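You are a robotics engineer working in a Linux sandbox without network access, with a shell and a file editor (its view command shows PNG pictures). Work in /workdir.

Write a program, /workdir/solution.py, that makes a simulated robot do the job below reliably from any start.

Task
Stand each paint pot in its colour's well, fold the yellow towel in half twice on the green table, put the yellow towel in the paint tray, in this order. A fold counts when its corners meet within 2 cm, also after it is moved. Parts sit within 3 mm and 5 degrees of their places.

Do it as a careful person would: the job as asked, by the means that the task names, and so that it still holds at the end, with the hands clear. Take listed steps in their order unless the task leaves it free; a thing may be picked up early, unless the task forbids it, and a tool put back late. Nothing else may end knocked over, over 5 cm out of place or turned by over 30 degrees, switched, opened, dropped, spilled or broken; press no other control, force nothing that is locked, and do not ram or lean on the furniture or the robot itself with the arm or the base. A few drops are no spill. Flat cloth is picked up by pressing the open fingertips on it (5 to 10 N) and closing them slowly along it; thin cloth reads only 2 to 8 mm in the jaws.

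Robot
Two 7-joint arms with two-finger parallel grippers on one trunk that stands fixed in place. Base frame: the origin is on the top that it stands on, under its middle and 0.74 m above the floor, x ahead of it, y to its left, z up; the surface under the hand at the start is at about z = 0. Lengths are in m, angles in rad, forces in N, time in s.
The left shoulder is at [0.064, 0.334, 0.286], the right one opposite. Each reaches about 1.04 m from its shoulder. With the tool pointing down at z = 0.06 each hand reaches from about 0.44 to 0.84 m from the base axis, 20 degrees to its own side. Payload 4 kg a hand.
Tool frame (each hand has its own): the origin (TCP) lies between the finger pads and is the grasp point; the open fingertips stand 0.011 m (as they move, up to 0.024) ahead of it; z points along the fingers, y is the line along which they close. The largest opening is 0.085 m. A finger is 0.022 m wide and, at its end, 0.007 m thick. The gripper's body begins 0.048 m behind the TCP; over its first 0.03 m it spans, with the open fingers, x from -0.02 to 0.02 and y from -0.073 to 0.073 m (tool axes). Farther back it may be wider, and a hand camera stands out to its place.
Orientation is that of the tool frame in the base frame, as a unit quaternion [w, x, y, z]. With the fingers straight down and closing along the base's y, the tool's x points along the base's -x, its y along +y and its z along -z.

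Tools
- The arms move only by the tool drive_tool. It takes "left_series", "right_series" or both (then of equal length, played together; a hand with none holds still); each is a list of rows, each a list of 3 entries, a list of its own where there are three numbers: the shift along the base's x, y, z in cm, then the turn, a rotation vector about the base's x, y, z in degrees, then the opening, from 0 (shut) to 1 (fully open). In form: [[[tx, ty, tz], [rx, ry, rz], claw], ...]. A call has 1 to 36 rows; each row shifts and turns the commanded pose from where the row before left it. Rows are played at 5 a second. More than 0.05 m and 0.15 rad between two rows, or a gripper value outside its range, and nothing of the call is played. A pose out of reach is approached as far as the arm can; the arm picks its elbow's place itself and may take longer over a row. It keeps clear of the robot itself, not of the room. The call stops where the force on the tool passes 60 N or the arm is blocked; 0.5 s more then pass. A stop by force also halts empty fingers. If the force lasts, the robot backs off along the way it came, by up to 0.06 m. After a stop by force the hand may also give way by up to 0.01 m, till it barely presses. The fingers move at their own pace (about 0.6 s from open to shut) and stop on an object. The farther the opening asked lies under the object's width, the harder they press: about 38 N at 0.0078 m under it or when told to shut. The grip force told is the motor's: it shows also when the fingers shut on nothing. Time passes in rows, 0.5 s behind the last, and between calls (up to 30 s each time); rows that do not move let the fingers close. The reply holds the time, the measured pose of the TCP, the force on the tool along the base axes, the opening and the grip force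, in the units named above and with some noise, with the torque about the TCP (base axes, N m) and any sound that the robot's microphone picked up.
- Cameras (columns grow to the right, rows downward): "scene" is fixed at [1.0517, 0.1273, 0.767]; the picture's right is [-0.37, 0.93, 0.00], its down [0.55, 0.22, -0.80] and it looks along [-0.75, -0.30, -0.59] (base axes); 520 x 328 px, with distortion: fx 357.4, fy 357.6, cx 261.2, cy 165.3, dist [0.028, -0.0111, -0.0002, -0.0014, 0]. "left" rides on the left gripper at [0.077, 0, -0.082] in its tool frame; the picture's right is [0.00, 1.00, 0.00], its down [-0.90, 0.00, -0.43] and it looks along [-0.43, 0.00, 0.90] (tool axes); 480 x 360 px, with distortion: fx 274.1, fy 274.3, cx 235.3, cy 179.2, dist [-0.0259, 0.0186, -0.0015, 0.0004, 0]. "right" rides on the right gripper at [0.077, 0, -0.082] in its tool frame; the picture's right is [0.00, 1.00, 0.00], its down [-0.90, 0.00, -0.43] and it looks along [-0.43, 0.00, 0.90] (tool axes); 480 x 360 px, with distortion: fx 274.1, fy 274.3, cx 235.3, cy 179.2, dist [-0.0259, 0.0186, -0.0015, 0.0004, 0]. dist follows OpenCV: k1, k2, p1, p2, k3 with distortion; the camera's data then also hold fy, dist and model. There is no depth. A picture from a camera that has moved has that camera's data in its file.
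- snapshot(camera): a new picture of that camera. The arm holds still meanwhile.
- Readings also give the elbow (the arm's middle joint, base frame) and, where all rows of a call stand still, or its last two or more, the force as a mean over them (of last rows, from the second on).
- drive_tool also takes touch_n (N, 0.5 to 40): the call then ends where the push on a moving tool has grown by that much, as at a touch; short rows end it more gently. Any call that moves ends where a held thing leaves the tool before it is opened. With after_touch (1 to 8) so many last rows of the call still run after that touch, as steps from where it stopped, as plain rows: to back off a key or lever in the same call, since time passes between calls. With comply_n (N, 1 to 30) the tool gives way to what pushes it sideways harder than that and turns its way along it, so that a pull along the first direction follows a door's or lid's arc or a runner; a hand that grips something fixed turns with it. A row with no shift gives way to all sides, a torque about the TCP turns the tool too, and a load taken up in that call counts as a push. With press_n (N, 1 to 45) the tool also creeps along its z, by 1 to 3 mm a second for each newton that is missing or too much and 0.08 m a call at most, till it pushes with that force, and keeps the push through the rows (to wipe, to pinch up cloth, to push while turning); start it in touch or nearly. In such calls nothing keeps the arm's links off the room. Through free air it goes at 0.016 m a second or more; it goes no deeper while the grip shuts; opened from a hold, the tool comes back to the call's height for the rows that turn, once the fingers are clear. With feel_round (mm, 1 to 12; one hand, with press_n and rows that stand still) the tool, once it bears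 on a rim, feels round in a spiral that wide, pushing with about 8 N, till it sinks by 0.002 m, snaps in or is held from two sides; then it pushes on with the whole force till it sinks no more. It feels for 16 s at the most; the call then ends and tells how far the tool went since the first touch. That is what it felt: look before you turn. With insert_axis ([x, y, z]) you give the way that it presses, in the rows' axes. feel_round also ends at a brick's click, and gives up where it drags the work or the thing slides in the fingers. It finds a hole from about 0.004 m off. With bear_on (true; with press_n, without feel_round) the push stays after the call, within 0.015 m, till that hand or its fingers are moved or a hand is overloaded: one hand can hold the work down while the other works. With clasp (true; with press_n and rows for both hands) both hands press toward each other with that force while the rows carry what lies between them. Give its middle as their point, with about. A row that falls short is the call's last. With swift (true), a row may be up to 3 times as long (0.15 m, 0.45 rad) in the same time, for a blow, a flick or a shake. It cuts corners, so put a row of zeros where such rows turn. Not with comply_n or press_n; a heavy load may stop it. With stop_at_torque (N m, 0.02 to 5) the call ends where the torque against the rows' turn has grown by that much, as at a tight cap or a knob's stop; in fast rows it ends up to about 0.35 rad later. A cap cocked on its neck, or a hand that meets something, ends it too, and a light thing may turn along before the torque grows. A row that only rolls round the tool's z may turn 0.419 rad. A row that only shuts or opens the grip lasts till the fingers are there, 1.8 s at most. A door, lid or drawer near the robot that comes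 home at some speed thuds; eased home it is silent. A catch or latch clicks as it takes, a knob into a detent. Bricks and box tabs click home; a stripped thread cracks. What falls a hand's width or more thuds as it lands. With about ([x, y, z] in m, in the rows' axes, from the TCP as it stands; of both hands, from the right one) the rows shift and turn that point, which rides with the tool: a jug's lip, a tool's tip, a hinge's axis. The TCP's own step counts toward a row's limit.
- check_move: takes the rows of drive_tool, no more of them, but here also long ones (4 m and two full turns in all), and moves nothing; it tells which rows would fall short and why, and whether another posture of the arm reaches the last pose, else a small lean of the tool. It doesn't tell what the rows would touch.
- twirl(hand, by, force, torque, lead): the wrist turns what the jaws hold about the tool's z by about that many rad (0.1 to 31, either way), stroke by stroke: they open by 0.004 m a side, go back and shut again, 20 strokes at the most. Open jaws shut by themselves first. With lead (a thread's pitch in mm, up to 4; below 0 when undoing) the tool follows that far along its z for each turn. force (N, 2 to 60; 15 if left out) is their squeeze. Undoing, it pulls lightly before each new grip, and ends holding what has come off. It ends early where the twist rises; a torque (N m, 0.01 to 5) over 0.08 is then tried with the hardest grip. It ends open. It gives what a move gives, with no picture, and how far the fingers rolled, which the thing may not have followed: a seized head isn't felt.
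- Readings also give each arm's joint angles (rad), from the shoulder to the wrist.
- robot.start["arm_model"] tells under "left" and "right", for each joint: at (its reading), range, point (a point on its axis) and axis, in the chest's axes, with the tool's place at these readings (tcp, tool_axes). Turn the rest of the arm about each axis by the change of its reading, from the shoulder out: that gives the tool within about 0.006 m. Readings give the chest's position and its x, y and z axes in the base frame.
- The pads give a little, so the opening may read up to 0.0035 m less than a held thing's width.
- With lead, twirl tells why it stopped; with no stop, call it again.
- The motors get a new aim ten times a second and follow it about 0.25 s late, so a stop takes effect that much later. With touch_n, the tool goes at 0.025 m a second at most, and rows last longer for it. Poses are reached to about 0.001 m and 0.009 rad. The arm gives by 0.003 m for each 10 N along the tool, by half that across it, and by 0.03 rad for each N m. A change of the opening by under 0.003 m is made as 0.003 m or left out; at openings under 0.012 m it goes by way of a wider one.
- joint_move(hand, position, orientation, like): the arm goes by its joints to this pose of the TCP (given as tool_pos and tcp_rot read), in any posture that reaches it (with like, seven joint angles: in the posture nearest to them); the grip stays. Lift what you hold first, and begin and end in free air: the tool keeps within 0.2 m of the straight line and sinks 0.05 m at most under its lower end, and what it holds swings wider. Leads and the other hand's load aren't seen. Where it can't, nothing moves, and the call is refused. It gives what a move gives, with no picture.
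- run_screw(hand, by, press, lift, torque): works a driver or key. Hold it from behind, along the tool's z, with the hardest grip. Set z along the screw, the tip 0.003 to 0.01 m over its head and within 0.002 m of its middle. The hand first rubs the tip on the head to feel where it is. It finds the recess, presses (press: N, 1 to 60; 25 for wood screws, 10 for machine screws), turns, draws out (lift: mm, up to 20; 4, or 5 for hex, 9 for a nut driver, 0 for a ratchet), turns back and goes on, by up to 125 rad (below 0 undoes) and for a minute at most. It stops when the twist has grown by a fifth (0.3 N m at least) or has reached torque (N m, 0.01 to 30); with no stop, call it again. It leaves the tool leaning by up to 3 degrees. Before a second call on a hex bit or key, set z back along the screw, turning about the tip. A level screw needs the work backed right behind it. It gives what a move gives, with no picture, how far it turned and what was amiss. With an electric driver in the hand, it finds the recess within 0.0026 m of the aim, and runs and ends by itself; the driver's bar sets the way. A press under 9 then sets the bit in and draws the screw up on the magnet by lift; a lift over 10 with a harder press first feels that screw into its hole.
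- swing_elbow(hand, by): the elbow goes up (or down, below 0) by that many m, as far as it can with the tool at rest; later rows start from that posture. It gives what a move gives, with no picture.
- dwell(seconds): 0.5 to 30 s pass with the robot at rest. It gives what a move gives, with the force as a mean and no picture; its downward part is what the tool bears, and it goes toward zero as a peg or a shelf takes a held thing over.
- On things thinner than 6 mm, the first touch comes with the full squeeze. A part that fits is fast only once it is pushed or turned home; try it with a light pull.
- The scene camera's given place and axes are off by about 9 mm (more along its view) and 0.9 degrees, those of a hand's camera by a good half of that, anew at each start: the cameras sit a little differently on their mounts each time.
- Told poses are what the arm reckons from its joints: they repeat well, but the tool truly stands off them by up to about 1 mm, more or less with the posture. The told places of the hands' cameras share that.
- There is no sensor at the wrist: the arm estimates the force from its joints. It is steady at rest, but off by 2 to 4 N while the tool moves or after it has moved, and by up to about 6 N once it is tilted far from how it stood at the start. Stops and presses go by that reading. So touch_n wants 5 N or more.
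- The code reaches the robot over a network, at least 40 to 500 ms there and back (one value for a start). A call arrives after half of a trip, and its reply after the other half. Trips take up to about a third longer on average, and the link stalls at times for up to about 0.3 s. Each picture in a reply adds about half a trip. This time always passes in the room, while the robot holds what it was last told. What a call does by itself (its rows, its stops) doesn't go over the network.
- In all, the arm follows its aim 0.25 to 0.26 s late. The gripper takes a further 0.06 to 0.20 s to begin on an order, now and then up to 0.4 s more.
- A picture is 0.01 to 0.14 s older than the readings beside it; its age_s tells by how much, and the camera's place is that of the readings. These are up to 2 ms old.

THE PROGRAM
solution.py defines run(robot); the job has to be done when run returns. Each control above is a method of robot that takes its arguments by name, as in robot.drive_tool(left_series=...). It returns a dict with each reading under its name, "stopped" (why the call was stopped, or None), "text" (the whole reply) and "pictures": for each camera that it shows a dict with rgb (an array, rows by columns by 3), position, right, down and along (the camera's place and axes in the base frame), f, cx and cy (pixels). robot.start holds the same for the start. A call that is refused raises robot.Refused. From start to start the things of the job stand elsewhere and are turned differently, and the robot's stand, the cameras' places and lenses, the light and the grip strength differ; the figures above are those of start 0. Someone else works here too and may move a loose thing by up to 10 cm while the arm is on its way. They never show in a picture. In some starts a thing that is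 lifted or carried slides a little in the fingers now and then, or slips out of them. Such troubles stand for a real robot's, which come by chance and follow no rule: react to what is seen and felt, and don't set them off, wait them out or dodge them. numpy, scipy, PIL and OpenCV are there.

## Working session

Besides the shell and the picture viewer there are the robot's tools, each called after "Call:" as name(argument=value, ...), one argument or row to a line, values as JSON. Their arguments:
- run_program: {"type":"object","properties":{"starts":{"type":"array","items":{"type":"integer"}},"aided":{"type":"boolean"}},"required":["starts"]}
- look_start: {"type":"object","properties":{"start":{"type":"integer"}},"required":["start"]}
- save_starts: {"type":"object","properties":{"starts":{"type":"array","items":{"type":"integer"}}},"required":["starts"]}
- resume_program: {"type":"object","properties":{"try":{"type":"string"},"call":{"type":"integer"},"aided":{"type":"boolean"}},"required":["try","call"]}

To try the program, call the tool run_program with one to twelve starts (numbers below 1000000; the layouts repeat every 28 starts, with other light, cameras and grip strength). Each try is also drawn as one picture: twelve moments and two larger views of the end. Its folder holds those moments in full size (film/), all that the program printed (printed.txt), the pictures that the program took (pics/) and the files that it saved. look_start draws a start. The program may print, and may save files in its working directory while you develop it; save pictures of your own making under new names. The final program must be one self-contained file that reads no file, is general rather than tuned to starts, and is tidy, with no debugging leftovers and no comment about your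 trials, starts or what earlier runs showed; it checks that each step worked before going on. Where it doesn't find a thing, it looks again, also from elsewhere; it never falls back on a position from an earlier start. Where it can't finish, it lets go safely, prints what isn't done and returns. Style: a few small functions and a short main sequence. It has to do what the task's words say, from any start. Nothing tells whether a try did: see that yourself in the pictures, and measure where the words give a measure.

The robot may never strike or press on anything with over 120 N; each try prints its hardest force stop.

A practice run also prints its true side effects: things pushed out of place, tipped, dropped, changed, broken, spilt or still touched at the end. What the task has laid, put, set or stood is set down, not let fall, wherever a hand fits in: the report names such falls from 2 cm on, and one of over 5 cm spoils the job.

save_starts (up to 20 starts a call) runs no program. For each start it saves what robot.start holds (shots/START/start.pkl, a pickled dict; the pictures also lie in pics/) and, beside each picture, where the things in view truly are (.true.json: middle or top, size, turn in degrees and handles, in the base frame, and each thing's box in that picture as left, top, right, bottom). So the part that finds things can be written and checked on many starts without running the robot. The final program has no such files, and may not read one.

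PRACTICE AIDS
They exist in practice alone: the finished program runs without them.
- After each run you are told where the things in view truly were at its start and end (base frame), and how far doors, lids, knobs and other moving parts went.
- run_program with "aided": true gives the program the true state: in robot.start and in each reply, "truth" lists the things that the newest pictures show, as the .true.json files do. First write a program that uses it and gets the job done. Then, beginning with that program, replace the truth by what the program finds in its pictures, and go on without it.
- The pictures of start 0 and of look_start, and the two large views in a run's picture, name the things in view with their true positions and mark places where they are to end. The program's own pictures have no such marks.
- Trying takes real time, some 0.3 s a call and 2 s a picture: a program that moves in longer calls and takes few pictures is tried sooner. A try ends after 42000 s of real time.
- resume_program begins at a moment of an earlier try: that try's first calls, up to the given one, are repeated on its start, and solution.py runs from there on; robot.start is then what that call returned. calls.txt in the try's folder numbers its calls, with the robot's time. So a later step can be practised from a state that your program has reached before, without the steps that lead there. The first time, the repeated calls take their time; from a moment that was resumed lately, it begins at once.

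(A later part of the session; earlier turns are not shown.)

View /workdir/viz/a.png

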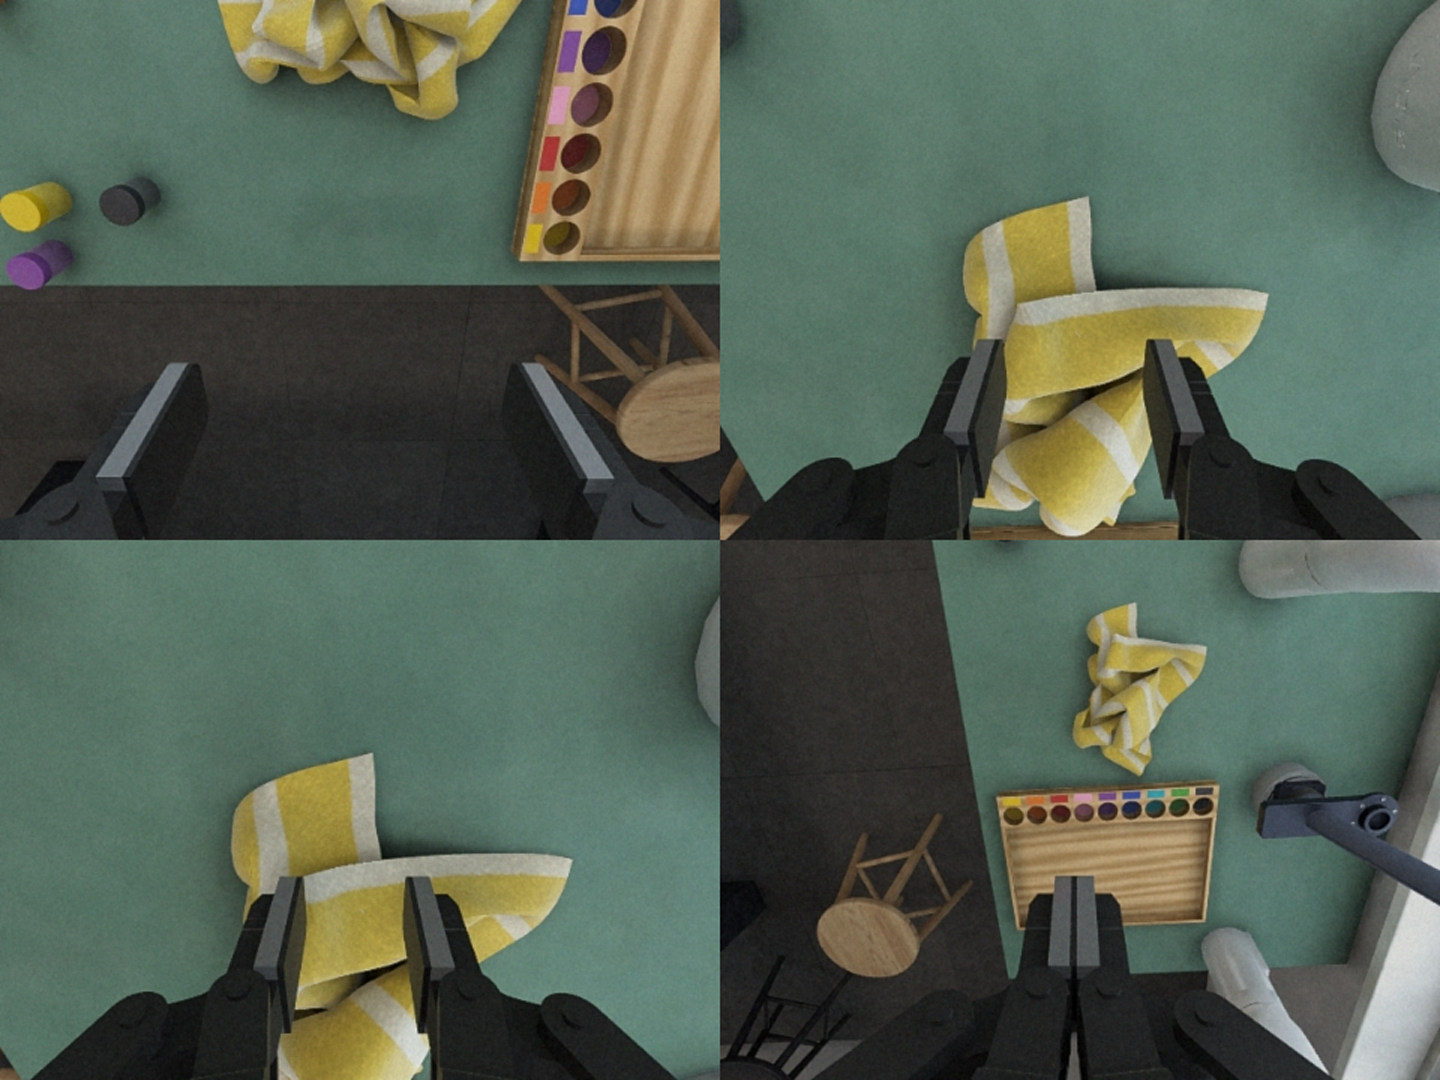

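```bash
cd /workdir; cat > dev/base1.py <<'EOF'
import numpy as np, cv2, time, pickle, os
from scipy.spatial.transform import Rotation as Rot
np.set_printoptions(precision=4,suppress=True,linewidth=160)
R0=np.diag([-1.,1.,-1.])
BASE={'left':np.array([0.06,0.33]),'right':np.array([0.06,-0.33])}
def orient(yaw,tilt=0.): return Rot.from_euler('ZY',[yaw,tilt],degrees=True).as_matrix()@R0
def quat2R(q): return Rot.from_quat([q[1],q[2],q[3],q[0]]).as_matrix()
def wrap(a): return (a+180)%360-180
def azim(h,p): d=np.array(p[:2])-BASE[h]; return np.degrees(np.arctan2(d[1],d[0]))
def margin(h,p,yaw,tilt):
    W=np.array(p)-0.3095*orient(yaw,tilt)[:,2]; d=np.linalg.norm(W-np.r_[BASE[h],0.286])
    rel=wrap(yaw-azim(h,W)-180)
    return min(d-0.255,0.715-d,(165-abs(rel))/300)
def pick_orient(h,pts,yaw,sym=True,free=0):
    best=None
    for dy in np.arange(-free,free+1,10):
      for y in ([yaw+dy,yaw+dy+180] if sym else [yaw+dy]):
        for t in (0,-10,10,-20,20,-30,-40):
            m=min(margin(h,p,y,t) for p in pts)
            if m>0:
                c=abs(t)+abs(dy)*0.3+abs(wrap(y-azim(h,pts[0])-180))*0.02
                if best is None or c<best[0]: best=(c,y,t)
    return None if best is None else best[1:]
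class Bot:
    def __init__(s,robot):
        s.r=robot; s.last=dict(robot.start); s.grip={'left':1.,'right':1.}; s.truth=robot.start.get('truth'); s.t0=time.time()
        for h in BASE: s.grip[h]=min(1,s.last[h+'_finger_gap']/0.085) if s.last[h+'_finger_force']<5 else 0
    def pose(s,h):
        p=np.array(s.last[h+'_tool_pos']);R=quat2R(s.last[h+'_tcp_rot'])
        yaw,tilt,_=Rot.from_matrix(R@R0).as_euler('ZYX',degrees=True)
        a=azim(h,p-0.3095*R[:,2]); rel=wrap(yaw-a-180)
        q=s.last[h+'_joint angles']; q7=np.degrees(q[6])*(1 if h=='left' else -1)
        s.dbg=(round(rel),round(q7))
        return p,a+180+rel,tilt,R
    def note(s,rep):
        s.last={**s.last,**rep}
        if rep.get('truth'): s.truth=rep['truth']
        return rep
    def go(s,step=0.045,label='',**kw):
        """kw: left=[(p,yaw,tilt,grip),...]"""
        paths={h:kw.pop(h) for h in list(kw) if h in BASE}
        series={h:[] for h in paths}; cur={}
        for h in paths:
            p,y,t,R=s.pose(h); cur[h]=[p,y,t,R]
        for k in range(len(next(iter(paths.values())))):
            tg={};n=1
            for h in paths:
                p,y,t,g=paths[h][k]; p0,y0,t0,_=cur[h]; p=np.array(p,float)
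                if t is None: t=t0
                if y is None: y=y0
                else:
                    a=azim(h,p-0.3095*orient(y,t)[:,2]); y=a+180+wrap(y-a-180)
                tg[h]=(p,y,t,g)
                n=max(n,int(np.ceil(max(np.linalg.norm(p-p0)/step,np.hypot(y-y0,t-t0)/8.2))))
            for h in paths:
                p,y,t,g=tg[h]; p0,y0,t0,R=cur[h]; g0=s.grip[h]; g=g0 if g is None else g
                for i in range(1,n+1):
                    Rn=orient(y0+(y-y0)*i/n,t0+(t-t0)*i/n)
                    rv=Rot.from_matrix(Rn@R.T).as_rotvec(degrees=True); R=Rn
                    series[h].append([list((p-p0)/n*100),list(rv),float(g0+(g-g0)*i/n)])
                cur[h]=[p,y,t,R]; s.grip[h]=g
        N=len(next(iter(series.values())))
        for i in range(0,N,36):
            rep=s.note(s.r.drive_tool(**{h+'_series':series[h][i:i+36] for h in series},**kw))
            if rep['stopped']: break
        for h in paths:
            pp=s.pose(h)
            print('go',label,h,np.round(cur[h][0],3),'err',np.round((pp[0]-cur[h][0])*1000,1),'yaw %.0f/%.0f tilt %.0f'%(pp[1],cur[h][1],pp[2]),s.dbg,rep['stopped'],'F',rep[h+'_force'],'gap',rep[h+'_finger_gap'],'q',rep[h+'_joint angles'],'rows',N,'clock',rep['clock'],'real %.0f'%(time.time()-s.t0),[ (k,v) for k,v in rep.items() if 'reach' in k])
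        return rep
    def snap(s,c):
        rep=s.note(s.r.snapshot(camera=c))
        return rep['pictures'][c]
    def towel(s):
        return [t for t in s.truth if 'towel' in t['name']][0]
    def show(s,label=''):
        t=s.towel(); c=np.array(t['own_corners'])
        print('TOWEL',label,c.tolist(),'open',t['lies_open'],'top',t['top_z'],'sides',np.round([np.linalg.norm(c[i]-c[(i+1)%4]) for i in range(4)],3),'diag',np.round([np.linalg.norm(c[0]-c[2]),np.linalg.norm(c[1]-c[3])],3),{k:v for k,v in t.items() if k not in('name','own_corners','lies_open','top_z','box')})
        return c
    def pinch(s,targets,opening=0.4,press=7):
        s.go(label='above',**{h:[((p[0],p[1],0.10),y,t,opening),((p[0],p[1],0.035),y,t,opening)] for h,(p,y,t) in targets.items()})
        for h,(p,y,t) in targets.items():
            s.go(label='touch',touch_n=6,step=0.01,**{h:[((p[0],p[1],0.008),y,t,opening)]})
            rows=[[[0,0,0],[0,0,0],float(g)] for g in np.linspace(opening,0,6)]+[[[0,0,0],[0,0,0],0]]*2
            rep=s.note(s.r.drive_tool(**{h+'_series':rows},press_n=press)); s.grip[h]=0
            print('pinched',h,rep[h+'_tool_pos'],rep[h+'_force'],rep[h+'_finger_gap'],rep[h+'_finger_force'],rep['stopped'],rep['clock'])
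EOF
cat > dev/exp2.py <<'EOF'
def run(robot):
    b=Bot(robot)
    c=b.show('start'); cen=np.array(b.towel()['centre'])
    tray=[t for t in b.truth if t['name']=='paint tray' and 'centre' in t][0]['centre']
    A=tray[1]<0.3
    h,o=('left','right') if A else ('right','left')
    b.go(**{o:[((0.35,-0.7 if A else 0.6,0.35),0 if not A else -90,0,1)]})
    def grasp(h,k):
        b.snap('scene'); c=b.show(); cen=np.array(b.towel()['centre'])
        u=(cen-c[k])[:2]; u/=np.linalg.norm(u); p=np.r_[c[k][:2]+u*0.022,0.02]
        y,t=pick_orient(h,[p,p+[0,0,0.1]],np.degrees(np.arctan2(u[1],u[0])),free=40)
        b.go(**{h:[((p[0],p[1],0.25),y,t,0.4)]})
        b.snap(h)
        b.pinch({h:(p,y,t)})
        b.snap(h)
        return p,y,t
    p,y,t=grasp(h,2)
    y0=-0.17 if A else 0.17
    b.go(step=0.03,**{h:[((p[0],p[1],0.1),None,None,0),((0.32,y0,0.56),None,0,0)]})
    b.snap('scene'); b.snap(h); b.show('hang')
    b.note(robot.dwell(seconds=1))
    b.snap('scene'); b.show('hang')
    b.go(step=0.03,**{h:[((0.32,y0-0.1,0.42),None,None,0),((0.32,y0+0.12,0.06),None,0,0)]})
    b.go(**{h:[((0.32,y0+0.12,0.06),None,0,0.6)]})
    b.go(**{h:[((0.32,y0+0.1,0.4),None,0,1)]})
    b.snap('scene'); b.snap(h); b.show('laid')
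EOF
cat dev/base1.py dev/exp2.py > solution.py
```

```text
(no output)
```

Call:
run_program(
  starts=[24,15,19,3],
  aided=true,
)

```text
start 24: the program ran to its end; ended at 35 s after 18 calls; force stops 0; side effects: none; picture: runs/005_start24/film.png
truly, at the start (base frame, m): yellow paint pot middle [0.082, -0.035, 0.024], turned -12.0 degrees; orange paint pot middle [0.159, -0.208, 0.024], turned 170.0 degrees; red paint pot middle [0.17, -0.108, 0.024], turned -161.0 degrees; pink paint pot middle [0.107, -0.136, 0.024], turned 37.0 degrees; purple paint pot middle [0.331, -0.345, 0.024], turned -150.0 degrees; blue paint pot middle [0.017, -0.126, 0.024], turned -130.0 degrees; teal paint pot middle [0.35, -0.235, 0.024], turned -105.0 degrees; green paint pot middle [0.141, -0.303, 0.024], turned -115.0 degrees; black paint pot middle [0.254, -0.042, 0.024], turned 83.0 degrees; yellow towel middle [0.215, 0.22, 0.021], its own corners [[0.182, 0.098, 0.001], [0.265, 0.205, 0.001], [0.209, 0.343, 0.001], [0.174, 0.138, 0.003]], 24% lying open; green table top [0.151, 0.2, 0.0], turned -90.0 degrees; paint tray top [0.286, 0.535, 0.005], turned 90.0 degrees; paint tray middle [0.286, 0.51, 0.013], turned 90.0 degrees
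truly, at the end (base frame, m): yellow paint pot middle [0.082, -0.035, 0.024], turned -12.0 degrees; orange paint pot middle [0.159, -0.208, 0.024], turned 170.0 degrees; red paint pot middle [0.17, -0.108, 0.024], turned -161.0 degrees; pink paint pot middle [0.107, -0.136, 0.024], turned 37.0 degrees; purple paint pot middle [0.331, -0.345, 0.024], turned -150.0 degrees; teal paint pot middle [0.35, -0.235, 0.024], turned -105.0 degrees; black paint pot middle [0.254, -0.042, 0.024], turned 83.0 degrees; yellow towel middle [0.315, 0.142, 0.019], its own corners [[0.289, 0.031, 0.001], [0.318, 0.111, 0.001], [0.321, 0.321, 0.001], [0.368, 0.111, 0.01]], 27% lying open; green table top [0.151, 0.2, 0.0], turned -90.0 degrees; paint tray top [0.286, 0.535, 0.005], turned 90.0 degrees; paint tray middle [0.286, 0.51, 0.013], turned 90.0 degrees
 0.428] rows 6 clock 8.7 real 32 []
go touch right [0.21  0.321 0.008] err [ 0.8  0.9 16.7] yaw 273/273 tilt 0 (16, -25) stopped in row 3 (right hand): the force on the tool changed by as much as was asked; the commanded pose now lies on the row's line, as far along as the tool got F [0.9, -1.3, 3.1] gap 0.0343 q [1.454, 1.141, 0.316, 0.867, -0.314, 1.168, 0.428] rows 3 clock 10.4 real 48 []
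pinched right [0.2112, 0.3224, 0.0255] [0.1, -1.2, 7.3] 0.0024 23.6 None 13.0
go  right [0.32 0.17 0.56] err [ -36.4   46.8 -153.9] yaw 273/273 tilt 0 (25, -25) None F [1.1, -1.9, 1.4] gap 0.0024 q [1.178, 0.833, -0.012, 0.255, 0.012, 2.051, 0.436] rows 20 clock 17.4 real 133 [('right hand out of reach, approached as far as the arm can', 'row 15 (row 15: joint 6 at its end (1 is at the shoulder); short by 0.017 m and 0.0 rad)')]
TOWEL hang [[0.255, 0.172, 0.001], [0.3, 0.18, 0.126], [0.277, 0.273, 0.36], [0.316, 0.208, 0.129]] open 0.11 top 0.403 sides [0.133 0.253 0.243 0.146] diag [0.374 0.032] {'centre': [0.286, 0.185, 0.212], 'corners': [[0.371, 0.175, 0.121], [0.277, 0.273, 0.36], [0.204, 0.143, 0.081], [0.353, 0.131, 0.101]]}
TOWEL hang [[0.255, 0.172, 0.001], [0.3, 0.179, 0.126], [0.277, 0.273, 0.36], [0.316, 0.205, 0.129]] open 0.12 top 0.403 sides [0.133 0.253 0.244 0.146] diag [0.374 0.031] {'centre': [0.285, 0.184, 0.212], 'corners': [[0.371, 0.172, 0.121], [0.277, 0.273, 0.36], [0.203, 0.144, 0.082], [0.352, 0.129, 0.102]]}
go  right [0.32 0.29 0.06] err [-0.1  0.3 -0.3] yaw 273/273 tilt 0 (26, -25) None F [-0.4, 0.4, 0.8] gap 0.0024 q [1.161, 1.105, -0.028, 0.81, 0.021, 1.223, 0.44] rows 21 clock 25.6 real 223 []
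go  right [0.32 0.29 0.06] err [-0.1  0.2 -0.4] yaw 273/273 tilt -0 (25, -25) None F [-0.4, 0.3, 2.7] gap 0.0513 q [1.166, 1.107, -0.023, 0.808, 0.024, 1.225, 0.436] rows 1 clock 27.1 real 236 []
go  right [0.32 0.27 0.4 ] err [  1.1   6.8 -86.1] yaw 273/273 tilt 1 (26, -26) None F [-0.4, 0.5, 1.7] gap 0.0807 q [1.206, 1.08, 1.772, 0.04, -1.747, 2.047, 0.461] rows 8 clock 34.4 real 253 [('right hand out of reach, approached as far as the arm can', 'row 7 (row 7: joint 4, 6 at its end (1 is at the shoulder); short by 0.044 m and 0.035 rad)')]
TOWEL laid [[0.289, 0.031, 0.001], [0.318, 0.111, 0.001], [0.321, 0.321, 0.001], [0.368, 0.111, 0.01]] open 0.27 top 0.065 sides [0.085 0.21  0.215 0.113] diag [0.292 0.051] {'centre': [0.315, 0.142, 0.019], 'corners': [[0.327, 0.318, 0.015], [0.3, 0.309, 0.002], [0.237, 0.043, 0.008], [0.378, 0.043, 0.003]]}

start 15: the program ran to its end; ended at 32 s after 18 calls; force stops 0; side effects: none; picture: runs/005_start15/film.png
truly, at the start (base frame, m): yellow paint pot middle [0.317, -0.434, 0.024], turned 69.0 degrees; orange paint pot middle [0.144, -0.506, 0.024], turned 111.0 degrees; red paint pot middle [0.34, -0.521, 0.024], turned 62.0 degrees; pink paint pot middle [0.033, -0.429, 0.024], turned -97.0 degrees; purple paint pot middle [0.299, -0.651, 0.024], turned 166.0 degrees; blue paint pot middle [0.36, -0.582, 0.024], turned -98.0 degrees; teal paint pot middle [0.072, -0.574, 0.024], turned -1.0 degrees; green paint pot middle [0.194, -0.614, 0.024], turned 19.0 degrees; black paint pot middle [0.112, -0.651, 0.024], turned 96.0 degrees; yellow towel middle [0.251, -0.197, 0.02], its own corners [[0.212, -0.323, 0.001], [0.312, -0.217, 0.001], [0.255, -0.065, 0.001], [0.129, -0.248, 0.001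]], 29% lying open; green table top [0.151, -0.2, 0.0], turned -90.0 degrees; paint tray top [0.286, 0.135, 0.005], turned 90.0 degrees; paint tray middle [0.286, 0.11, 0.013], turned 90.0 degrees; folded orange shirt middle [0.279, -1.07, 0.031], turned 91.0 degrees; folded orange shirt middle [0.276, -1.074, 0.01], turned 89.0 degrees
truly, at the end (base frame, m): yellow paint pot middle [0.317, -0.434, 0.024], turned 69.0 degrees; orange paint pot middle [0.144, -0.506, 0.024], turned 111.0 degrees; red paint pot middle [0.34, -0.521, 0.024], turned 62.0 degrees; pink paint pot middle [0.033, -0.429, 0.024], turned -97.0 degrees; purple paint pot middle [0.299, -0.651, 0.024], turned 166.0 degrees; blue paint pot middle [0.36, -0.582, 0.024], turned -98.0 degrees; teal paint pot middle [0.072, -0.574, 0.024], turned -1.0 degrees; green paint pot middle [0.194, -0.614, 0.024], turned 19.0 degrees; black paint pot middle [0.112, -0.651, 0.024], turned 96.0 degrees; yellow towel middle [0.309, -0.173, 0.02], its own corners [[0.276, -0.236, 0.005], [0.349, -0.184, 0.001], [0.279, -0.124, 0.025], [0.339, -0.147, 0.001]], 17% lying open; green table top [0.151, -0.2, 0.0], turned -90.0 degrees; paint tray top [0.286, 0.135, 0.005], turned 90.0 degrees; paint tray middle [0.286, 0.11, 0.013], turned 90.0 degrees
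real 47 []
go touch left [ 0.254 -0.087  0.008] err [ 0.7 -0.5 17.8] yaw 88/88 tilt -0 (-27, 44) stopped in row 2 (left hand): the force on the tool changed by as much as was asked; the commanded pose now lies on the row's line, as far along as the tool got F [-0.8, 0.4, 2.5] gap 0.0339 q [1.312, 0.754, 0.276, 1.808, -0.323, 0.627, 0.764] rows 3 clock 14.1 real 61 []
pinched left [0.2556, -0.0886, 0.0263] [1.5, 0.0, 6.0] 0.0026 40.4 None 17.6
go  left [ 0.32 -0.17  0.56] err [-14.1  19.9 -98.5] yaw 88/88 tilt 1 (-29, 32) None F [-1.1, -1.8, -1.4] gap 0.0026 q [1.143, 0.654, 0.216, 0.414, -0.157, 2.058, 0.55] rows 19 clock 22.1 real 151 [('left hand out of reach, approached as far as the arm can', 'row 16 (row 16: joint 6 at its end (1 is at the shoulder); short by 0.009 m and 0.035 rad)')]
TOWEL hang [[0.279, -0.205, 0.02], [0.339, -0.16, 0.165], [0.279, -0.125, 0.444], [0.317, -0.167, 0.151]] open 0.11 top 0.455 sides [0.163 0.288 0.298 0.142] diag [0.431 0.027] {'centre': [0.304, -0.167, 0.24], 'corners': [[0.375, -0.194, 0.13], [0.294, -0.099, 0.132], [0.233, -0.144, 0.092], [0.316, -0.22, 0.068]]}
TOWEL hang [[0.283, -0.213, 0.021], [0.341, -0.16, 0.165], [0.278, -0.125, 0.444], [0.32, -0.168, 0.151]] open 0.11 top 0.455 sides [0.164 0.288 0.299 0.142] diag [0.432 0.026] {'centre': [0.304, -0.171, 0.24], 'corners': [[0.378, -0.208, 0.132], [0.303, -0.104, 0.138], [0.23, -0.139, 0.103], [0.317, -0.232, 0.07]]}
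go  left [ 0.32 -0.05  0.06] err [ -13.  -114.7  394.3] yaw 88/88 tilt 2 (-28, 28) None F [0.9, -0.4, 0.6] gap 0.0026 q [1.091, 0.703, -0.04, 0.346, 0.017, 2.065, 0.487] rows 20 clock 25.9 real 191 [('left hand out of reach, approached as far as the arm can', 'row 1 (row 1: joint 6 at its end (1 is at the shoulder); short by 0.01 m and 0.017 rad)')]
go  left [ 0.32 -0.05  0.06] err [-0.2  1.2  0.3] yaw 88/88 tilt 0 (-36, 33) None F [0.4, 1.1, 1.4] gap 0.0515 q [0.909, 0.674, -0.08, 1.794, 0.072, 0.668, 0.572] rows 10 clock 28.8 real 209 []
go  left [ 0.32 -0.07  0.4 ] err [-0.4 -0.5  0.5] yaw 88/88 tilt 0 (-35, 32) None F [-0.9, -0.5, -1.7] gap 0.0851 q [0.916, 0.41, -0.134, 1.045, 0.054, 1.689, 0.564] rows 8 clock 31.1 real 215 []
TOWEL laid [[0.276, -0.236, 0.005], [0.349, -0.184, 0.001], [0.279, -0.124, 0.025], [0.339, -0.147, 0.001]] open 0.17 top 0.065 sides [0.09  0.095 0.069 0.109] diag [0.114 0.038] {'centre': [0.309, -0.173, 0.02], 'corners': [[0.376, -0.205, 0.004], [0.354, -0.102, 0.001], [0.224, -0.168, 0.03], [0.292, -0.262, 0.001]]}

start 19: the program ran to its end; ended at 36 s after 18 calls; force stops 0; side effects: none; picture: runs/005_start19/film.png
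truly, at the start (base frame, m): yellow paint pot middle [0.453, -0.144, 0.024], turned -116.0 degrees; orange paint pot middle [0.375, -0.148, 0.024], turned 51.0 degrees; red paint pot middle [0.347, -0.06, 0.024], turned -58.0 degrees; pink paint pot middle [-0.065, -0.101, 0.024], turned -117.0 degrees; purple paint pot middle [0.199, -0.165, 0.024], turned -111.0 degrees; blue paint pot middle [0.209, 0.024, 0.024], turned 144.0 degrees; teal paint pot middle [0.004, -0.113, 0.024], turned -127.0 degrees; green paint pot middle [0.074, 0.061, 0.024], turned -36.0 degrees; black paint pot middle [0.423, -0.028, 0.024], turned 50.0 degrees; yellow towel middle [0.236, 0.218, 0.022], its own corners [[0.21, 0.091, 0.001], [0.293, 0.215, 0.001], [0.219, 0.333, 0.001], [0.148, 0.165, 0.005]], 23% lying open; paint tray top [0.286, 0.535, 0.005], turned 90.0 degrees; paint tray middle [0.286, 0.51, 0.013], turned 90.0 degrees
truly, at the end (base frame, m): yellow paint pot middle [0.453, -0.144, 0.024], turned -116.0 degrees; orange paint pot middle [0.375, -0.148, 0.024], turned 51.0 degrees; red paint pot middle [0.347, -0.06, 0.024], turned -58.0 degrees; pink paint pot middle [-0.065, -0.101, 0.024], turned -117.0 degrees; purple paint pot middle [0.199, -0.165, 0.024], turned -111.0 degrees; blue paint pot middle [0.209, 0.024, 0.024], turned 144.0 degrees; teal paint pot middle [0.004, -0.113, 0.024], turned -127.0 degrees; green paint pot middle [0.074, 0.061, 0.024], turned -36.0 degrees; black paint pot middle [0.423, -0.028, 0.024], turned 50.0 degrees; yellow towel middle [0.309, 0.138, 0.014], its own corners [[0.251, -0.008, 0.002], [0.348, 0.086, 0.019], [0.318, 0.334, 0.007], [0.379, 0.057, 0.001]], 31% lying open; green table top [0.151, 0.2, 0.0],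 turned -90.0 degrees; paint tray top [0.286, 0.535, 0.005], turned 90.0 degrees; paint tray middle [0.286, 0.51, 0.013], turned 90.0 degrees
 rows 6 clock 7.8 real 30 []
go touch right [0.222 0.311 0.008] err [-0.5  0.7 17.9] yaw 278/278 tilt 0 (22, -35) stopped in row 3 (right hand): the force on the tool changed by as much as was asked; the commanded pose now lies on the row's line, as far along as the tool got F [0.7, -1.0, 0.8] gap 0.0337 q [1.491, 1.131, 0.445, 0.929, -0.435, 1.152, 0.611] rows 3 clock 9.2 real 44 []
pinched right [0.2239, 0.3136, 0.0262] [0.3, -1.3, 7.1] 0.0032 10.3 None 16.6
go  right [0.32 0.17 0.56] err [ -33.5   40.5 -152.3] yaw 278/278 tilt -0 (31, -31) None F [-2.1, -1.0, 0.3] gap 0.0032 q [1.173, 0.822, 0.01, 0.269, -0.009, 2.054, 0.546] rows 20 clock 21.7 real 191 [('right hand out of reach, approached as far as the arm can', 'row 15 (row 15: joint 6 at its end (1 is at the shoulder); short by 0.011 m and 0.0 rad)')]
TOWEL hang [[0.208, 0.15, 0.001], [0.346, 0.178, 0.135], [0.278, 0.261, 0.379], [0.342, 0.224, 0.119]] open 0.11 top 0.397 sides [0.194 0.267 0.27  0.193] diag [0.4   0.049] {'centre': [0.29, 0.174, 0.207], 'corners': [[0.363, 0.2, 0.112], [0.278, 0.261, 0.379], [0.208, 0.15, 0.001], [0.261, 0.105, 0.053]]}
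TOWEL hang [[0.208, 0.15, 0.001], [0.344, 0.182, 0.135], [0.278, 0.261, 0.379], [0.342, 0.229, 0.12]] open 0.11 top 0.398 sides [0.194 0.265 0.269 0.196] diag [0.4   0.049] {'centre': [0.289, 0.176, 0.207], 'corners': [[0.362, 0.204, 0.112], [0.278, 0.261, 0.379], [0.208, 0.15, 0.001], [0.262, 0.106, 0.053]]}
go  right [0.32 0.29 0.06] err [0.5 0.4 0.6] yaw 278/278 tilt -0 (31, -31) None F [-0.7, 0.0, -0.5] gap 0.0032 q [1.171, 1.105, -0.009, 0.805, 0.014, 1.229, 0.538] rows 20 clock 29.0 real 270 []
go  right [0.32 0.29 0.06] err [-0.5  0.5  0.1] yaw 278/278 tilt -0 (31, -31) None F [0.7, -0.4, -0.3] gap 0.0508 q [1.169, 1.108, -0.01, 0.799, 0.012, 1.236, 0.539] rows 1 clock 30.2 real 283 []
go  right [0.32 0.27 0.4 ] err [ -0.3   2.7 -85.4] yaw 279/278 tilt 1 (32, -33) None F [-1.0, -0.7, 0.0] gap 0.0808 q [1.192, 1.07, 1.229, 0.042, -1.211, 2.047, 0.569] rows 8 clock 35.4 real 296 [('right hand out of reach, approached as far as the arm can', 'row 7 (row 7: joint 4, 6 at its end (1 is at the shoulder); short by 0.044 m and 0.0 rad)')]
TOWEL laid [[0.251, -0.008, 0.002], [0.348, 0.086, 0.019], [0.318, 0.334, 0.007], [0.379, 0.057, 0.001]] open 0.31 top 0.049 sides [0.136 0.25  0.284 0.144] diag [0.349 0.046] {'centre': [0.309, 0.138, 0.014], 'corners': [[0.371, 0.044, 0.004], [0.349, 0.337, 0.001], [0.318, 0.334, 0.007], [0.251, -0.008, 0.002]]}

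start 3: the program ran to its end; ended at 33 s after 18 calls; force stops 0; side effects: none; picture: runs/005_start3/film.png
truly, at the start (base frame, m): yellow paint pot middle [0.438, -0.488, 0.024], turned -142.0 degrees; orange paint pot middle [0.264, -0.609, 0.024], turned -32.0 degrees; red paint pot middle [0.352, -0.596, 0.024], turned 91.0 degrees; pink paint pot middle [0.087, -0.505, 0.024], turned 115.0 degrees; purple paint pot middle [0.424, -0.589, 0.024], turned 55.0 degrees; blue paint pot middle [0.184, -0.558, 0.024], turned 179.0 degrees; teal paint pot middle [0.219, -0.426, 0.024], turned -169.0 degrees; green paint pot middle [0.335, -0.402, 0.024], turned 161.0 degrees; black paint pot middle [0.062, -0.598, 0.024], turned -78.0 degrees; yellow towel middle [0.228, -0.175, 0.022], its own corners [[0.235, -0.297, 0.001], [0.276, -0.164, 0.001], [0.188, -0.057, 0.001], [0.143, -0.253, 0.001]], 25% lying open; green table top [0.151, -0.2, 0.0], turned -90.0 degrees; paint tray top [0.286, 0.135, 0.005], turned 90.0 degrees; paint tray middle [0.286, 0.11, 0.013], turned 90.0 degrees; folded orange shirt middle [0.279, -1.07, 0.031], turned 91.0 degrees; folded orange shirt middle [0.276, -1.074, 0.01], turned 89.0 degrees
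truly, at the end (base frame, m): yellow paint pot middle [0.438, -0.488, 0.024], turned -142.0 degrees; orange paint pot middle [0.264, -0.609, 0.024], turned -32.0 degrees; red paint pot middle [0.352, -0.596, 0.024], turned 91.0 degrees; pink paint pot middle [0.087, -0.505, 0.024], turned 115.0 degrees; purple paint pot middle [0.424, -0.589, 0.024], turned 55.0 degrees; blue paint pot middle [0.184, -0.558, 0.024], turned 179.0 degrees; teal paint pot middle [0.219, -0.426, 0.024], turned -169.0 degrees; green paint pot middle [0.335, -0.402, 0.024], turned 161.0 degrees; black paint pot middle [0.062, -0.598, 0.024], turned -78.0 degrees; yellow towel middle [0.301, -0.184, 0.026], its own corners [[0.386, -0.212, 0.001], [0.325, -0.163, 0.007], [0.293, -0.1, 0.001], [0.214, -0.154, 0.002]], 16% lying open; green table top [0.151, -0.2, 0.0], turned -90.0 degrees; paint tray top [0.286, 0.135, 0.005], turned 90.0 degrees; paint tray middle [0.286, 0.11, 0.013], turned 90.0 degrees
48 []
go touch left [ 0.195 -0.078  0.008] err [-0.6 -0.9 17.7] yaw 108/109 tilt 0 (0, 14) stopped in row 3 (left hand): the force on the tool changed by as much as was asked; the commanded pose now lies on the row's line, as far along as the tool got F [0.3, 2.1, 2.8] gap 0.0343 q [1.389, 0.705, 0.204, 1.918, -0.262, 0.543, 0.243] rows 3 clock 15.2 real 64 []
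pinched left [0.1956, -0.0785, 0.0263] [0.4, 2.4, 7.2] 0.0023 37.9 None 18.0
go  left [ 0.32 -0.17  0.56] err [ -28.7   21.4 -102.1] yaw 109/109 tilt -0 (-7, 7) None F [0.6, 0.8, -0.4] gap 0.0023 q [1.114, 0.646, -0.01, 0.443, 0.005, 2.053, 0.127] rows 20 clock 23.3 real 167 [('left hand out of reach, approached as far as the arm can', 'row 17 (row 17: joint 6 at its end (1 is at the shoulder); short by 0.02 m and 0.0 rad)')]
TOWEL hang [[0.374, -0.202, 0.059], [0.329, -0.164, 0.182], [0.279, -0.106, 0.434], [0.262, -0.146, 0.205]] open 0.11 top 0.453 sides [0.136 0.263 0.233 0.192] diag [0.399 0.073] {'centre': [0.303, -0.185, 0.269], 'corners': [[0.381, -0.169, 0.092], [0.279, -0.106, 0.434], [0.233, -0.205, 0.187], [0.325, -0.24, 0.121]]}
TOWEL hang [[0.368, -0.198, 0.058], [0.328, -0.161, 0.182], [0.279, -0.106, 0.434], [0.26, -0.146, 0.205]] open 0.11 top 0.453 sides [0.135 0.263 0.233 0.19 ] diag [0.397 0.073] {'centre': [0.302, -0.184, 0.268], 'corners': [[0.377, -0.167, 0.091], [0.279, -0.106, 0.434], [0.234, -0.207, 0.187], [0.326, -0.241, 0.121]]}
go  left [ 0.32 -0.05  0.06] err [ -27.5 -106.3  393.7] yaw 109/109 tilt 0 (-7, 7) None F [1.0, 1.2, -0.9] gap 0.0023 q [1.119, 0.661, -0.01, 0.429, 0.005, 2.046, 0.122] rows 20 clock 27.2 real 205 [('left hand out of reach, approached as far as the arm can', 'row 1 (row 1: joint 6 at its end (1 is at the shoulder); short by 0.018 m and 0.0 rad)')]
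go  left [ 0.32 -0.05  0.06] err [0.9 0.4 0.5] yaw 109/109 tilt 0 (-16, 14) None F [-0.1, -0.4, 1.2] gap 0.0507 q [0.955, 0.675, -0.023, 1.785, 0.028, 0.679, 0.253] rows 10 clock 30.1 real 225 []
go  left [ 0.32 -0.07  0.4 ] err [-0.4 -1.2 -0.5] yaw 109/109 tilt -0 (-14, 14) None F [0.0, 1.0, -0.6] gap 0.0853 q [0.977, 0.407, -0.026, 1.047, 0.009, 1.689, 0.246] rows 8 clock 32.5 real 231 []
TOWEL laid [[0.386, -0.212, 0.001], [0.325, -0.163, 0.007], [0.293, -0.1, 0.001], [0.214, -0.154, 0.002]] open 0.16 top 0.083 sides [0.078 0.071 0.096 0.182] diag [0.146 0.111] {'centre': [0.301, -0.184, 0.026], 'corners': [[0.386, -0.212, 0.001], [0.293, -0.1, 0.001], [0.21, -0.155, 0.018], [0.297, -0.259, 0.005]]}
```

```bash
cd /workdir; ls runs; cut -c1-420 runs/*start24/printed.txt; grep -h -E "TOWEL hang|pinched" runs/*start{15,19,3}/printed.txt | cut -c1-300; tail -qn2 runs/*start{15,19,3}/printed.txt | cut -c1-300
```

```text
003_start12
004_start0
005_start15
005_start19
005_start24
005_start3
TOWEL start [[0.182, 0.098, 0.001], [0.265, 0.205, 0.001], [0.209, 0.343, 0.001], [0.174, 0.138, 0.003]] open 0.24 top 0.062 sides [0.135 0.149 0.208 0.041] diag [0.246 0.113] {'centre': [0.215, 0.22, 0.021], 'corners': [[0.307, 0.272, 0.014], [0.219, 0.355, 0.001], [0.125, 0.14, 0.001], [0.243, 0.108, 0.01]]}
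go  left [0.35 0.6  0.35] err [ 0.9 -0.4 -0.5] yaw 360/360 tilt -0 (137, -126) None F [-0.5, -1.1, -0.5] gap 0.0853 q [-0.161, 0.234, 0.768, 1.511, -0.162, 1.463, -2.206] rows 6 clock 2.6 real 10 []
TOWEL  [[0.182, 0.098, 0.001], [0.265, 0.205, 0.001], [0.209, 0.343, 0.001], [0.174, 0.138, 0.003]] open 0.24 top 0.062 sides [0.135 0.149 0.208 0.041] diag [0.246 0.113] {'centre': [0.215, 0.22, 0.021], 'corners': [[0.307, 0.272, 0.014], [0.219, 0.355, 0.001], [0.125, 0.14, 0.001], [0.243, 0.108, 0.01]]}
go  right [0.21  0.321 0.25 ] err [-0.8 -0.  -0.8] yaw 273/273 tilt 0 (16, -20) None F [-0.2, -0.5, 1.7] gap 0.0343 q [1.405, 1.016, 0.337, 0.4, -0.29, 1.745, 0.346] rows 11 clock 6.3 real 22 []
go above right [0.21  0.321 0.035] err [ 0.9 -0.2  0.3] yaw 273/273 tilt 0 (16, -25) None F [-0.8, -0.2, -0.5] gap 0.0343 q [1.454, 1.127, 0.321, 0.864, -0.314, 1.187, 0.428] rows 6 clock 8.7 real 32 []
go touch right [0.21  0.321 0.008] err [ 0.8  0.9 16.7] yaw 273/273 tilt 0 (16, -25) stopped in row 3 (right hand): the force on the tool changed by as much as was asked; the commanded pose now lies on the row's line, as far along as the tool got F [0.9, -1.3, 3.1] gap 0.0343 q [1.454, 1.141, 0.316, 0.867, -0.314, 1.168, 0.428] rows 3 clock 10.4 real 48 []
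pinched right [0.2112, 0.3224, 0.0255] [0.1, -1.2, 7.3] 0.0024 23.6 None 13.0
go  right [0.32 0.17 0.56] err [ -36.4   46.8 -153.9] yaw 273/273 tilt 0 (25, -25) None F [1.1, -1.9, 1.4] gap 0.0024 q [1.178, 0.833, -0.012, 0.255, 0.012, 2.051, 0.436] rows 20 clock 17.4 real 133 [('right hand out of reach, approached as far as the arm can', 'row 15 (row 15: joint 6 at its end (1 is at the shoulder); short by 0.017 m and 0.0 rad)')]
TOWEL hang [[0.255, 0.172, 0.001], [0.3, 0.18, 0.126], [0.277, 0.273, 0.36], [0.316, 0.208, 0.129]] open 0.11 top 0.403 sides [0.133 0.253 0.243 0.146] diag [0.374 0.032] {'centre': [0.286, 0.185, 0.212], 'corners': [[0.371, 0.175, 0.121], [0.277, 0.273, 0.36], [0.204, 0.143, 0.081], [0.353, 0.131, 0.101]]}
TOWEL hang [[0.255, 0.172, 0.001], [0.3, 0.179, 0.126], [0.277, 0.273, 0.36], [0.316, 0.205, 0.129]] open 0.12 top 0.403 sides [0.133 0.253 0.244 0.146] diag [0.374 0.031] {'centre': [0.285, 0.184, 0.212], 'corners': [[0.371, 0.172, 0.121], [0.277, 0.273, 0.36], [0.203, 0.144, 0.082], [0.352, 0.129, 0.102]]}
go  right [0.32 0.29 0.06] err [-0.1  0.3 -0.3] yaw 273/273 tilt 0 (26, -25) None F [-0.4, 0.4, 0.8] gap 0.0024 q [1.161, 1.105, -0.028, 0.81, 0.021, 1.223, 0.44] rows 21 clock 25.6 real 223 []
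go  right [0.32 0.29 0.06] err [-0.1  0.2 -0.4] yaw 273/273 tilt -0 (25, -25) None F [-0.4, 0.3, 2.7] gap 0.0513 q [1.166, 1.107, -0.023, 0.808, 0.024, 1.225, 0.436] rows 1 clock 27.1 real 236 []
go  right [0.32 0.27 0.4 ] err [  1.1   6.8 -86.1] yaw 273/273 tilt 1 (26, -26) None F [-0.4, 0.5, 1.7] gap 0.0807 q [1.206, 1.08, 1.772, 0.04, -1.747, 2.047, 0.461] rows 8 clock 34.4 real 253 [('right hand out of reach, approached as far as the arm can', 'row 7 (row 7: joint 4, 6 at its end (1 is at the shoulder); short by 0.044 m and 0.035 rad)')]
TOWEL laid [[0.289, 0.031, 0.001], [0.318, 0.111, 0.001], [0.321, 0.321, 0.001], [0.368, 0.111, 0.01]] open 0.27 top 0.065 sides [0.085 0.21  0.215 0.113] diag [0.292 0.051] {'centre': [0.315, 0.142, 0.019], 'corners': [[0.327, 0.318, 0.015], [0.3, 0.309, 0.002], [0.237, 0.043, 0.008], [0.378, 0.043, 0.003]]}
pinched left [0.2556, -0.0886, 0.0263] [1.5, 0.0, 6.0] 0.0026 40.4 None 17.6
TOWEL hang [[0.279, -0.205, 0.02], [0.339, -0.16, 0.165], [0.279, -0.125, 0.444], [0.317, -0.167, 0.151]] open 0.11 top 0.455 sides [0.163 0.288 0.298 0.142] diag [0.431 0.027] {'centre': [0.304, -0.167, 0.24], 'corners': [[0.375, -0.194, 0.13], [0.294, -0.099, 0.132], [0.233, -0.144, 0.092], [0.316
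TOWEL hang [[0.283, -0.213, 0.021], [0.341, -0.16, 0.165], [0.278, -0.125, 0.444], [0.32, -0.168, 0.151]] open 0.11 top 0.455 sides [0.164 0.288 0.299 0.142] diag [0.432 0.026] {'centre': [0.304, -0.171, 0.24], 'corners': [[0.378, -0.208, 0.132], [0.303, -0.104, 0.138], [0.23, -0.139, 0.103], [0.317
pinched right [0.2239, 0.3136, 0.0262] [0.3, -1.3, 7.1] 0.0032 10.3 None 16.6
TOWEL hang [[0.208, 0.15, 0.001], [0.346, 0.178, 0.135], [0.278, 0.261, 0.379], [0.342, 0.224, 0.119]] open 0.11 top 0.397 sides [0.194 0.267 0.27  0.193] diag [0.4   0.049] {'centre': [0.29, 0.174, 0.207], 'corners': [[0.363, 0.2, 0.112], [0.278, 0.261, 0.379], [0.208, 0.15, 0.001], [0.261, 0.105, 
TOWEL hang [[0.208, 0.15, 0.001], [0.344, 0.182, 0.135], [0.278, 0.261, 0.379], [0.342, 0.229, 0.12]] open 0.11 top 0.398 sides [0.194 0.265 0.269 0.196] diag [0.4   0.049] {'centre': [0.289, 0.176, 0.207], 'corners': [[0.362, 0.204, 0.112], [0.278, 0.261, 0.379], [0.208, 0.15, 0.001], [0.262, 0.106
pinched left [0.1956, -0.0785, 0.0263] [0.4, 2.4, 7.2] 0.0023 37.9 None 18.0
TOWEL hang [[0.374, -0.202, 0.059], [0.329, -0.164, 0.182], [0.279, -0.106, 0.434], [0.262, -0.146, 0.205]] open 0.11 top 0.453 sides [0.136 0.263 0.233 0.192] diag [0.399 0.073] {'centre': [0.303, -0.185, 0.269], 'corners': [[0.381, -0.169, 0.092], [0.279, -0.106, 0.434], [0.233, -0.205, 0.187], [0
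TOWEL hang [[0.368, -0.198, 0.058], [0.328, -0.161, 0.182], [0.279, -0.106, 0.434], [0.26, -0.146, 0.205]] open 0.11 top 0.453 sides [0.135 0.263 0.233 0.19 ] diag [0.397 0.073] {'centre': [0.302, -0.184, 0.268], 'corners': [[0.377, -0.167, 0.091], [0.279, -0.106, 0.434], [0.234, -0.207, 0.187], [0.
go  left [ 0.32 -0.07  0.4 ] err [-0.4 -0.5  0.5] yaw 88/88 tilt 0 (-35, 32) None F [-0.9, -0.5, -1.7] gap 0.0851 q [0.916, 0.41, -0.134, 1.045, 0.054, 1.689, 0.564] rows 8 clock 31.1 real 215 []
TOWEL laid [[0.276, -0.236, 0.005], [0.349, -0.184, 0.001], [0.279, -0.124, 0.025], [0.339, -0.147, 0.001]] open 0.17 top 0.065 sides [0.09  0.095 0.069 0.109] diag [0.114 0.038] {'centre': [0.309, -0.173, 0.02], 'corners': [[0.376, -0.205, 0.004], [0.354, -0.102, 0.001], [0.224, -0.168, 0.03], [0.2
go  right [0.32 0.27 0.4 ] err [ -0.3   2.7 -85.4] yaw 279/278 tilt 1 (32, -33) None F [-1.0, -0.7, 0.0] gap 0.0808 q [1.192, 1.07, 1.229, 0.042, -1.211, 2.047, 0.569] rows 8 clock 35.4 real 296 [('right hand out of reach, approached as far as the arm can', 'row 7 (row 7: joint 4, 6 at its end (1 is
TOWEL laid [[0.251, -0.008, 0.002], [0.348, 0.086, 0.019], [0.318, 0.334, 0.007], [0.379, 0.057, 0.001]] open 0.31 top 0.049 sides [0.136 0.25  0.284 0.144] diag [0.349 0.046] {'centre': [0.309, 0.138, 0.014], 'corners': [[0.371, 0.044, 0.004], [0.349, 0.337, 0.001], [0.318, 0.334, 0.007], [0.251, -
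go  left [ 0.32 -0.07  0.4 ] err [-0.4 -1.2 -0.5] yaw 109/109 tilt -0 (-14, 14) None F [0.0, 1.0, -0.6] gap 0.0853 q [0.977, 0.407, -0.026, 1.047, 0.009, 1.689, 0.246] rows 8 clock 32.5 real 231 []
TOWEL laid [[0.386, -0.212, 0.001], [0.325, -0.163, 0.007], [0.293, -0.1, 0.001], [0.214, -0.154, 0.002]] open 0.16 top 0.083 sides [0.078 0.071 0.096 0.182] diag [0.146 0.111] {'centre': [0.301, -0.184, 0.026], 'corners': [[0.386, -0.212, 0.001], [0.293, -0.1, 0.001], [0.21, -0.155, 0.018], [0.297,
```

```bash
cd /workdir
python3 -c "
import cv2,numpy as np,glob
rows=[]
for s in (15,19,3):
    fs=sorted(glob.glob(f'runs/005_start{s}/pics/*.png'))[3:]
    print([f.split('/')[-1] for f in fs])
    rows.append(np.hstack([cv2.resize(cv2.imread(fs[i]),(480,340)) for i in (2,3,4,7)]))
cv2.imwrite('viz/a.png',np.vstack(rows))"
```

```text
['003_scene.png', '005_left.png', '010_left.png', '013_scene.png', '014_left.png', '016_scene.png', '021_scene.png', '022_left.png']
['002_scene.png', '004_right.png', '010_right.png', '013_scene.png', '014_right.png', '016_scene.png', '022_scene.png', '023_right.png']
['003_scene.png', '005_left.png', '010_left.png', '013_scene.png', '014_left.png', '016_scene.png', '021_scene.png', '022_left.png']
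```

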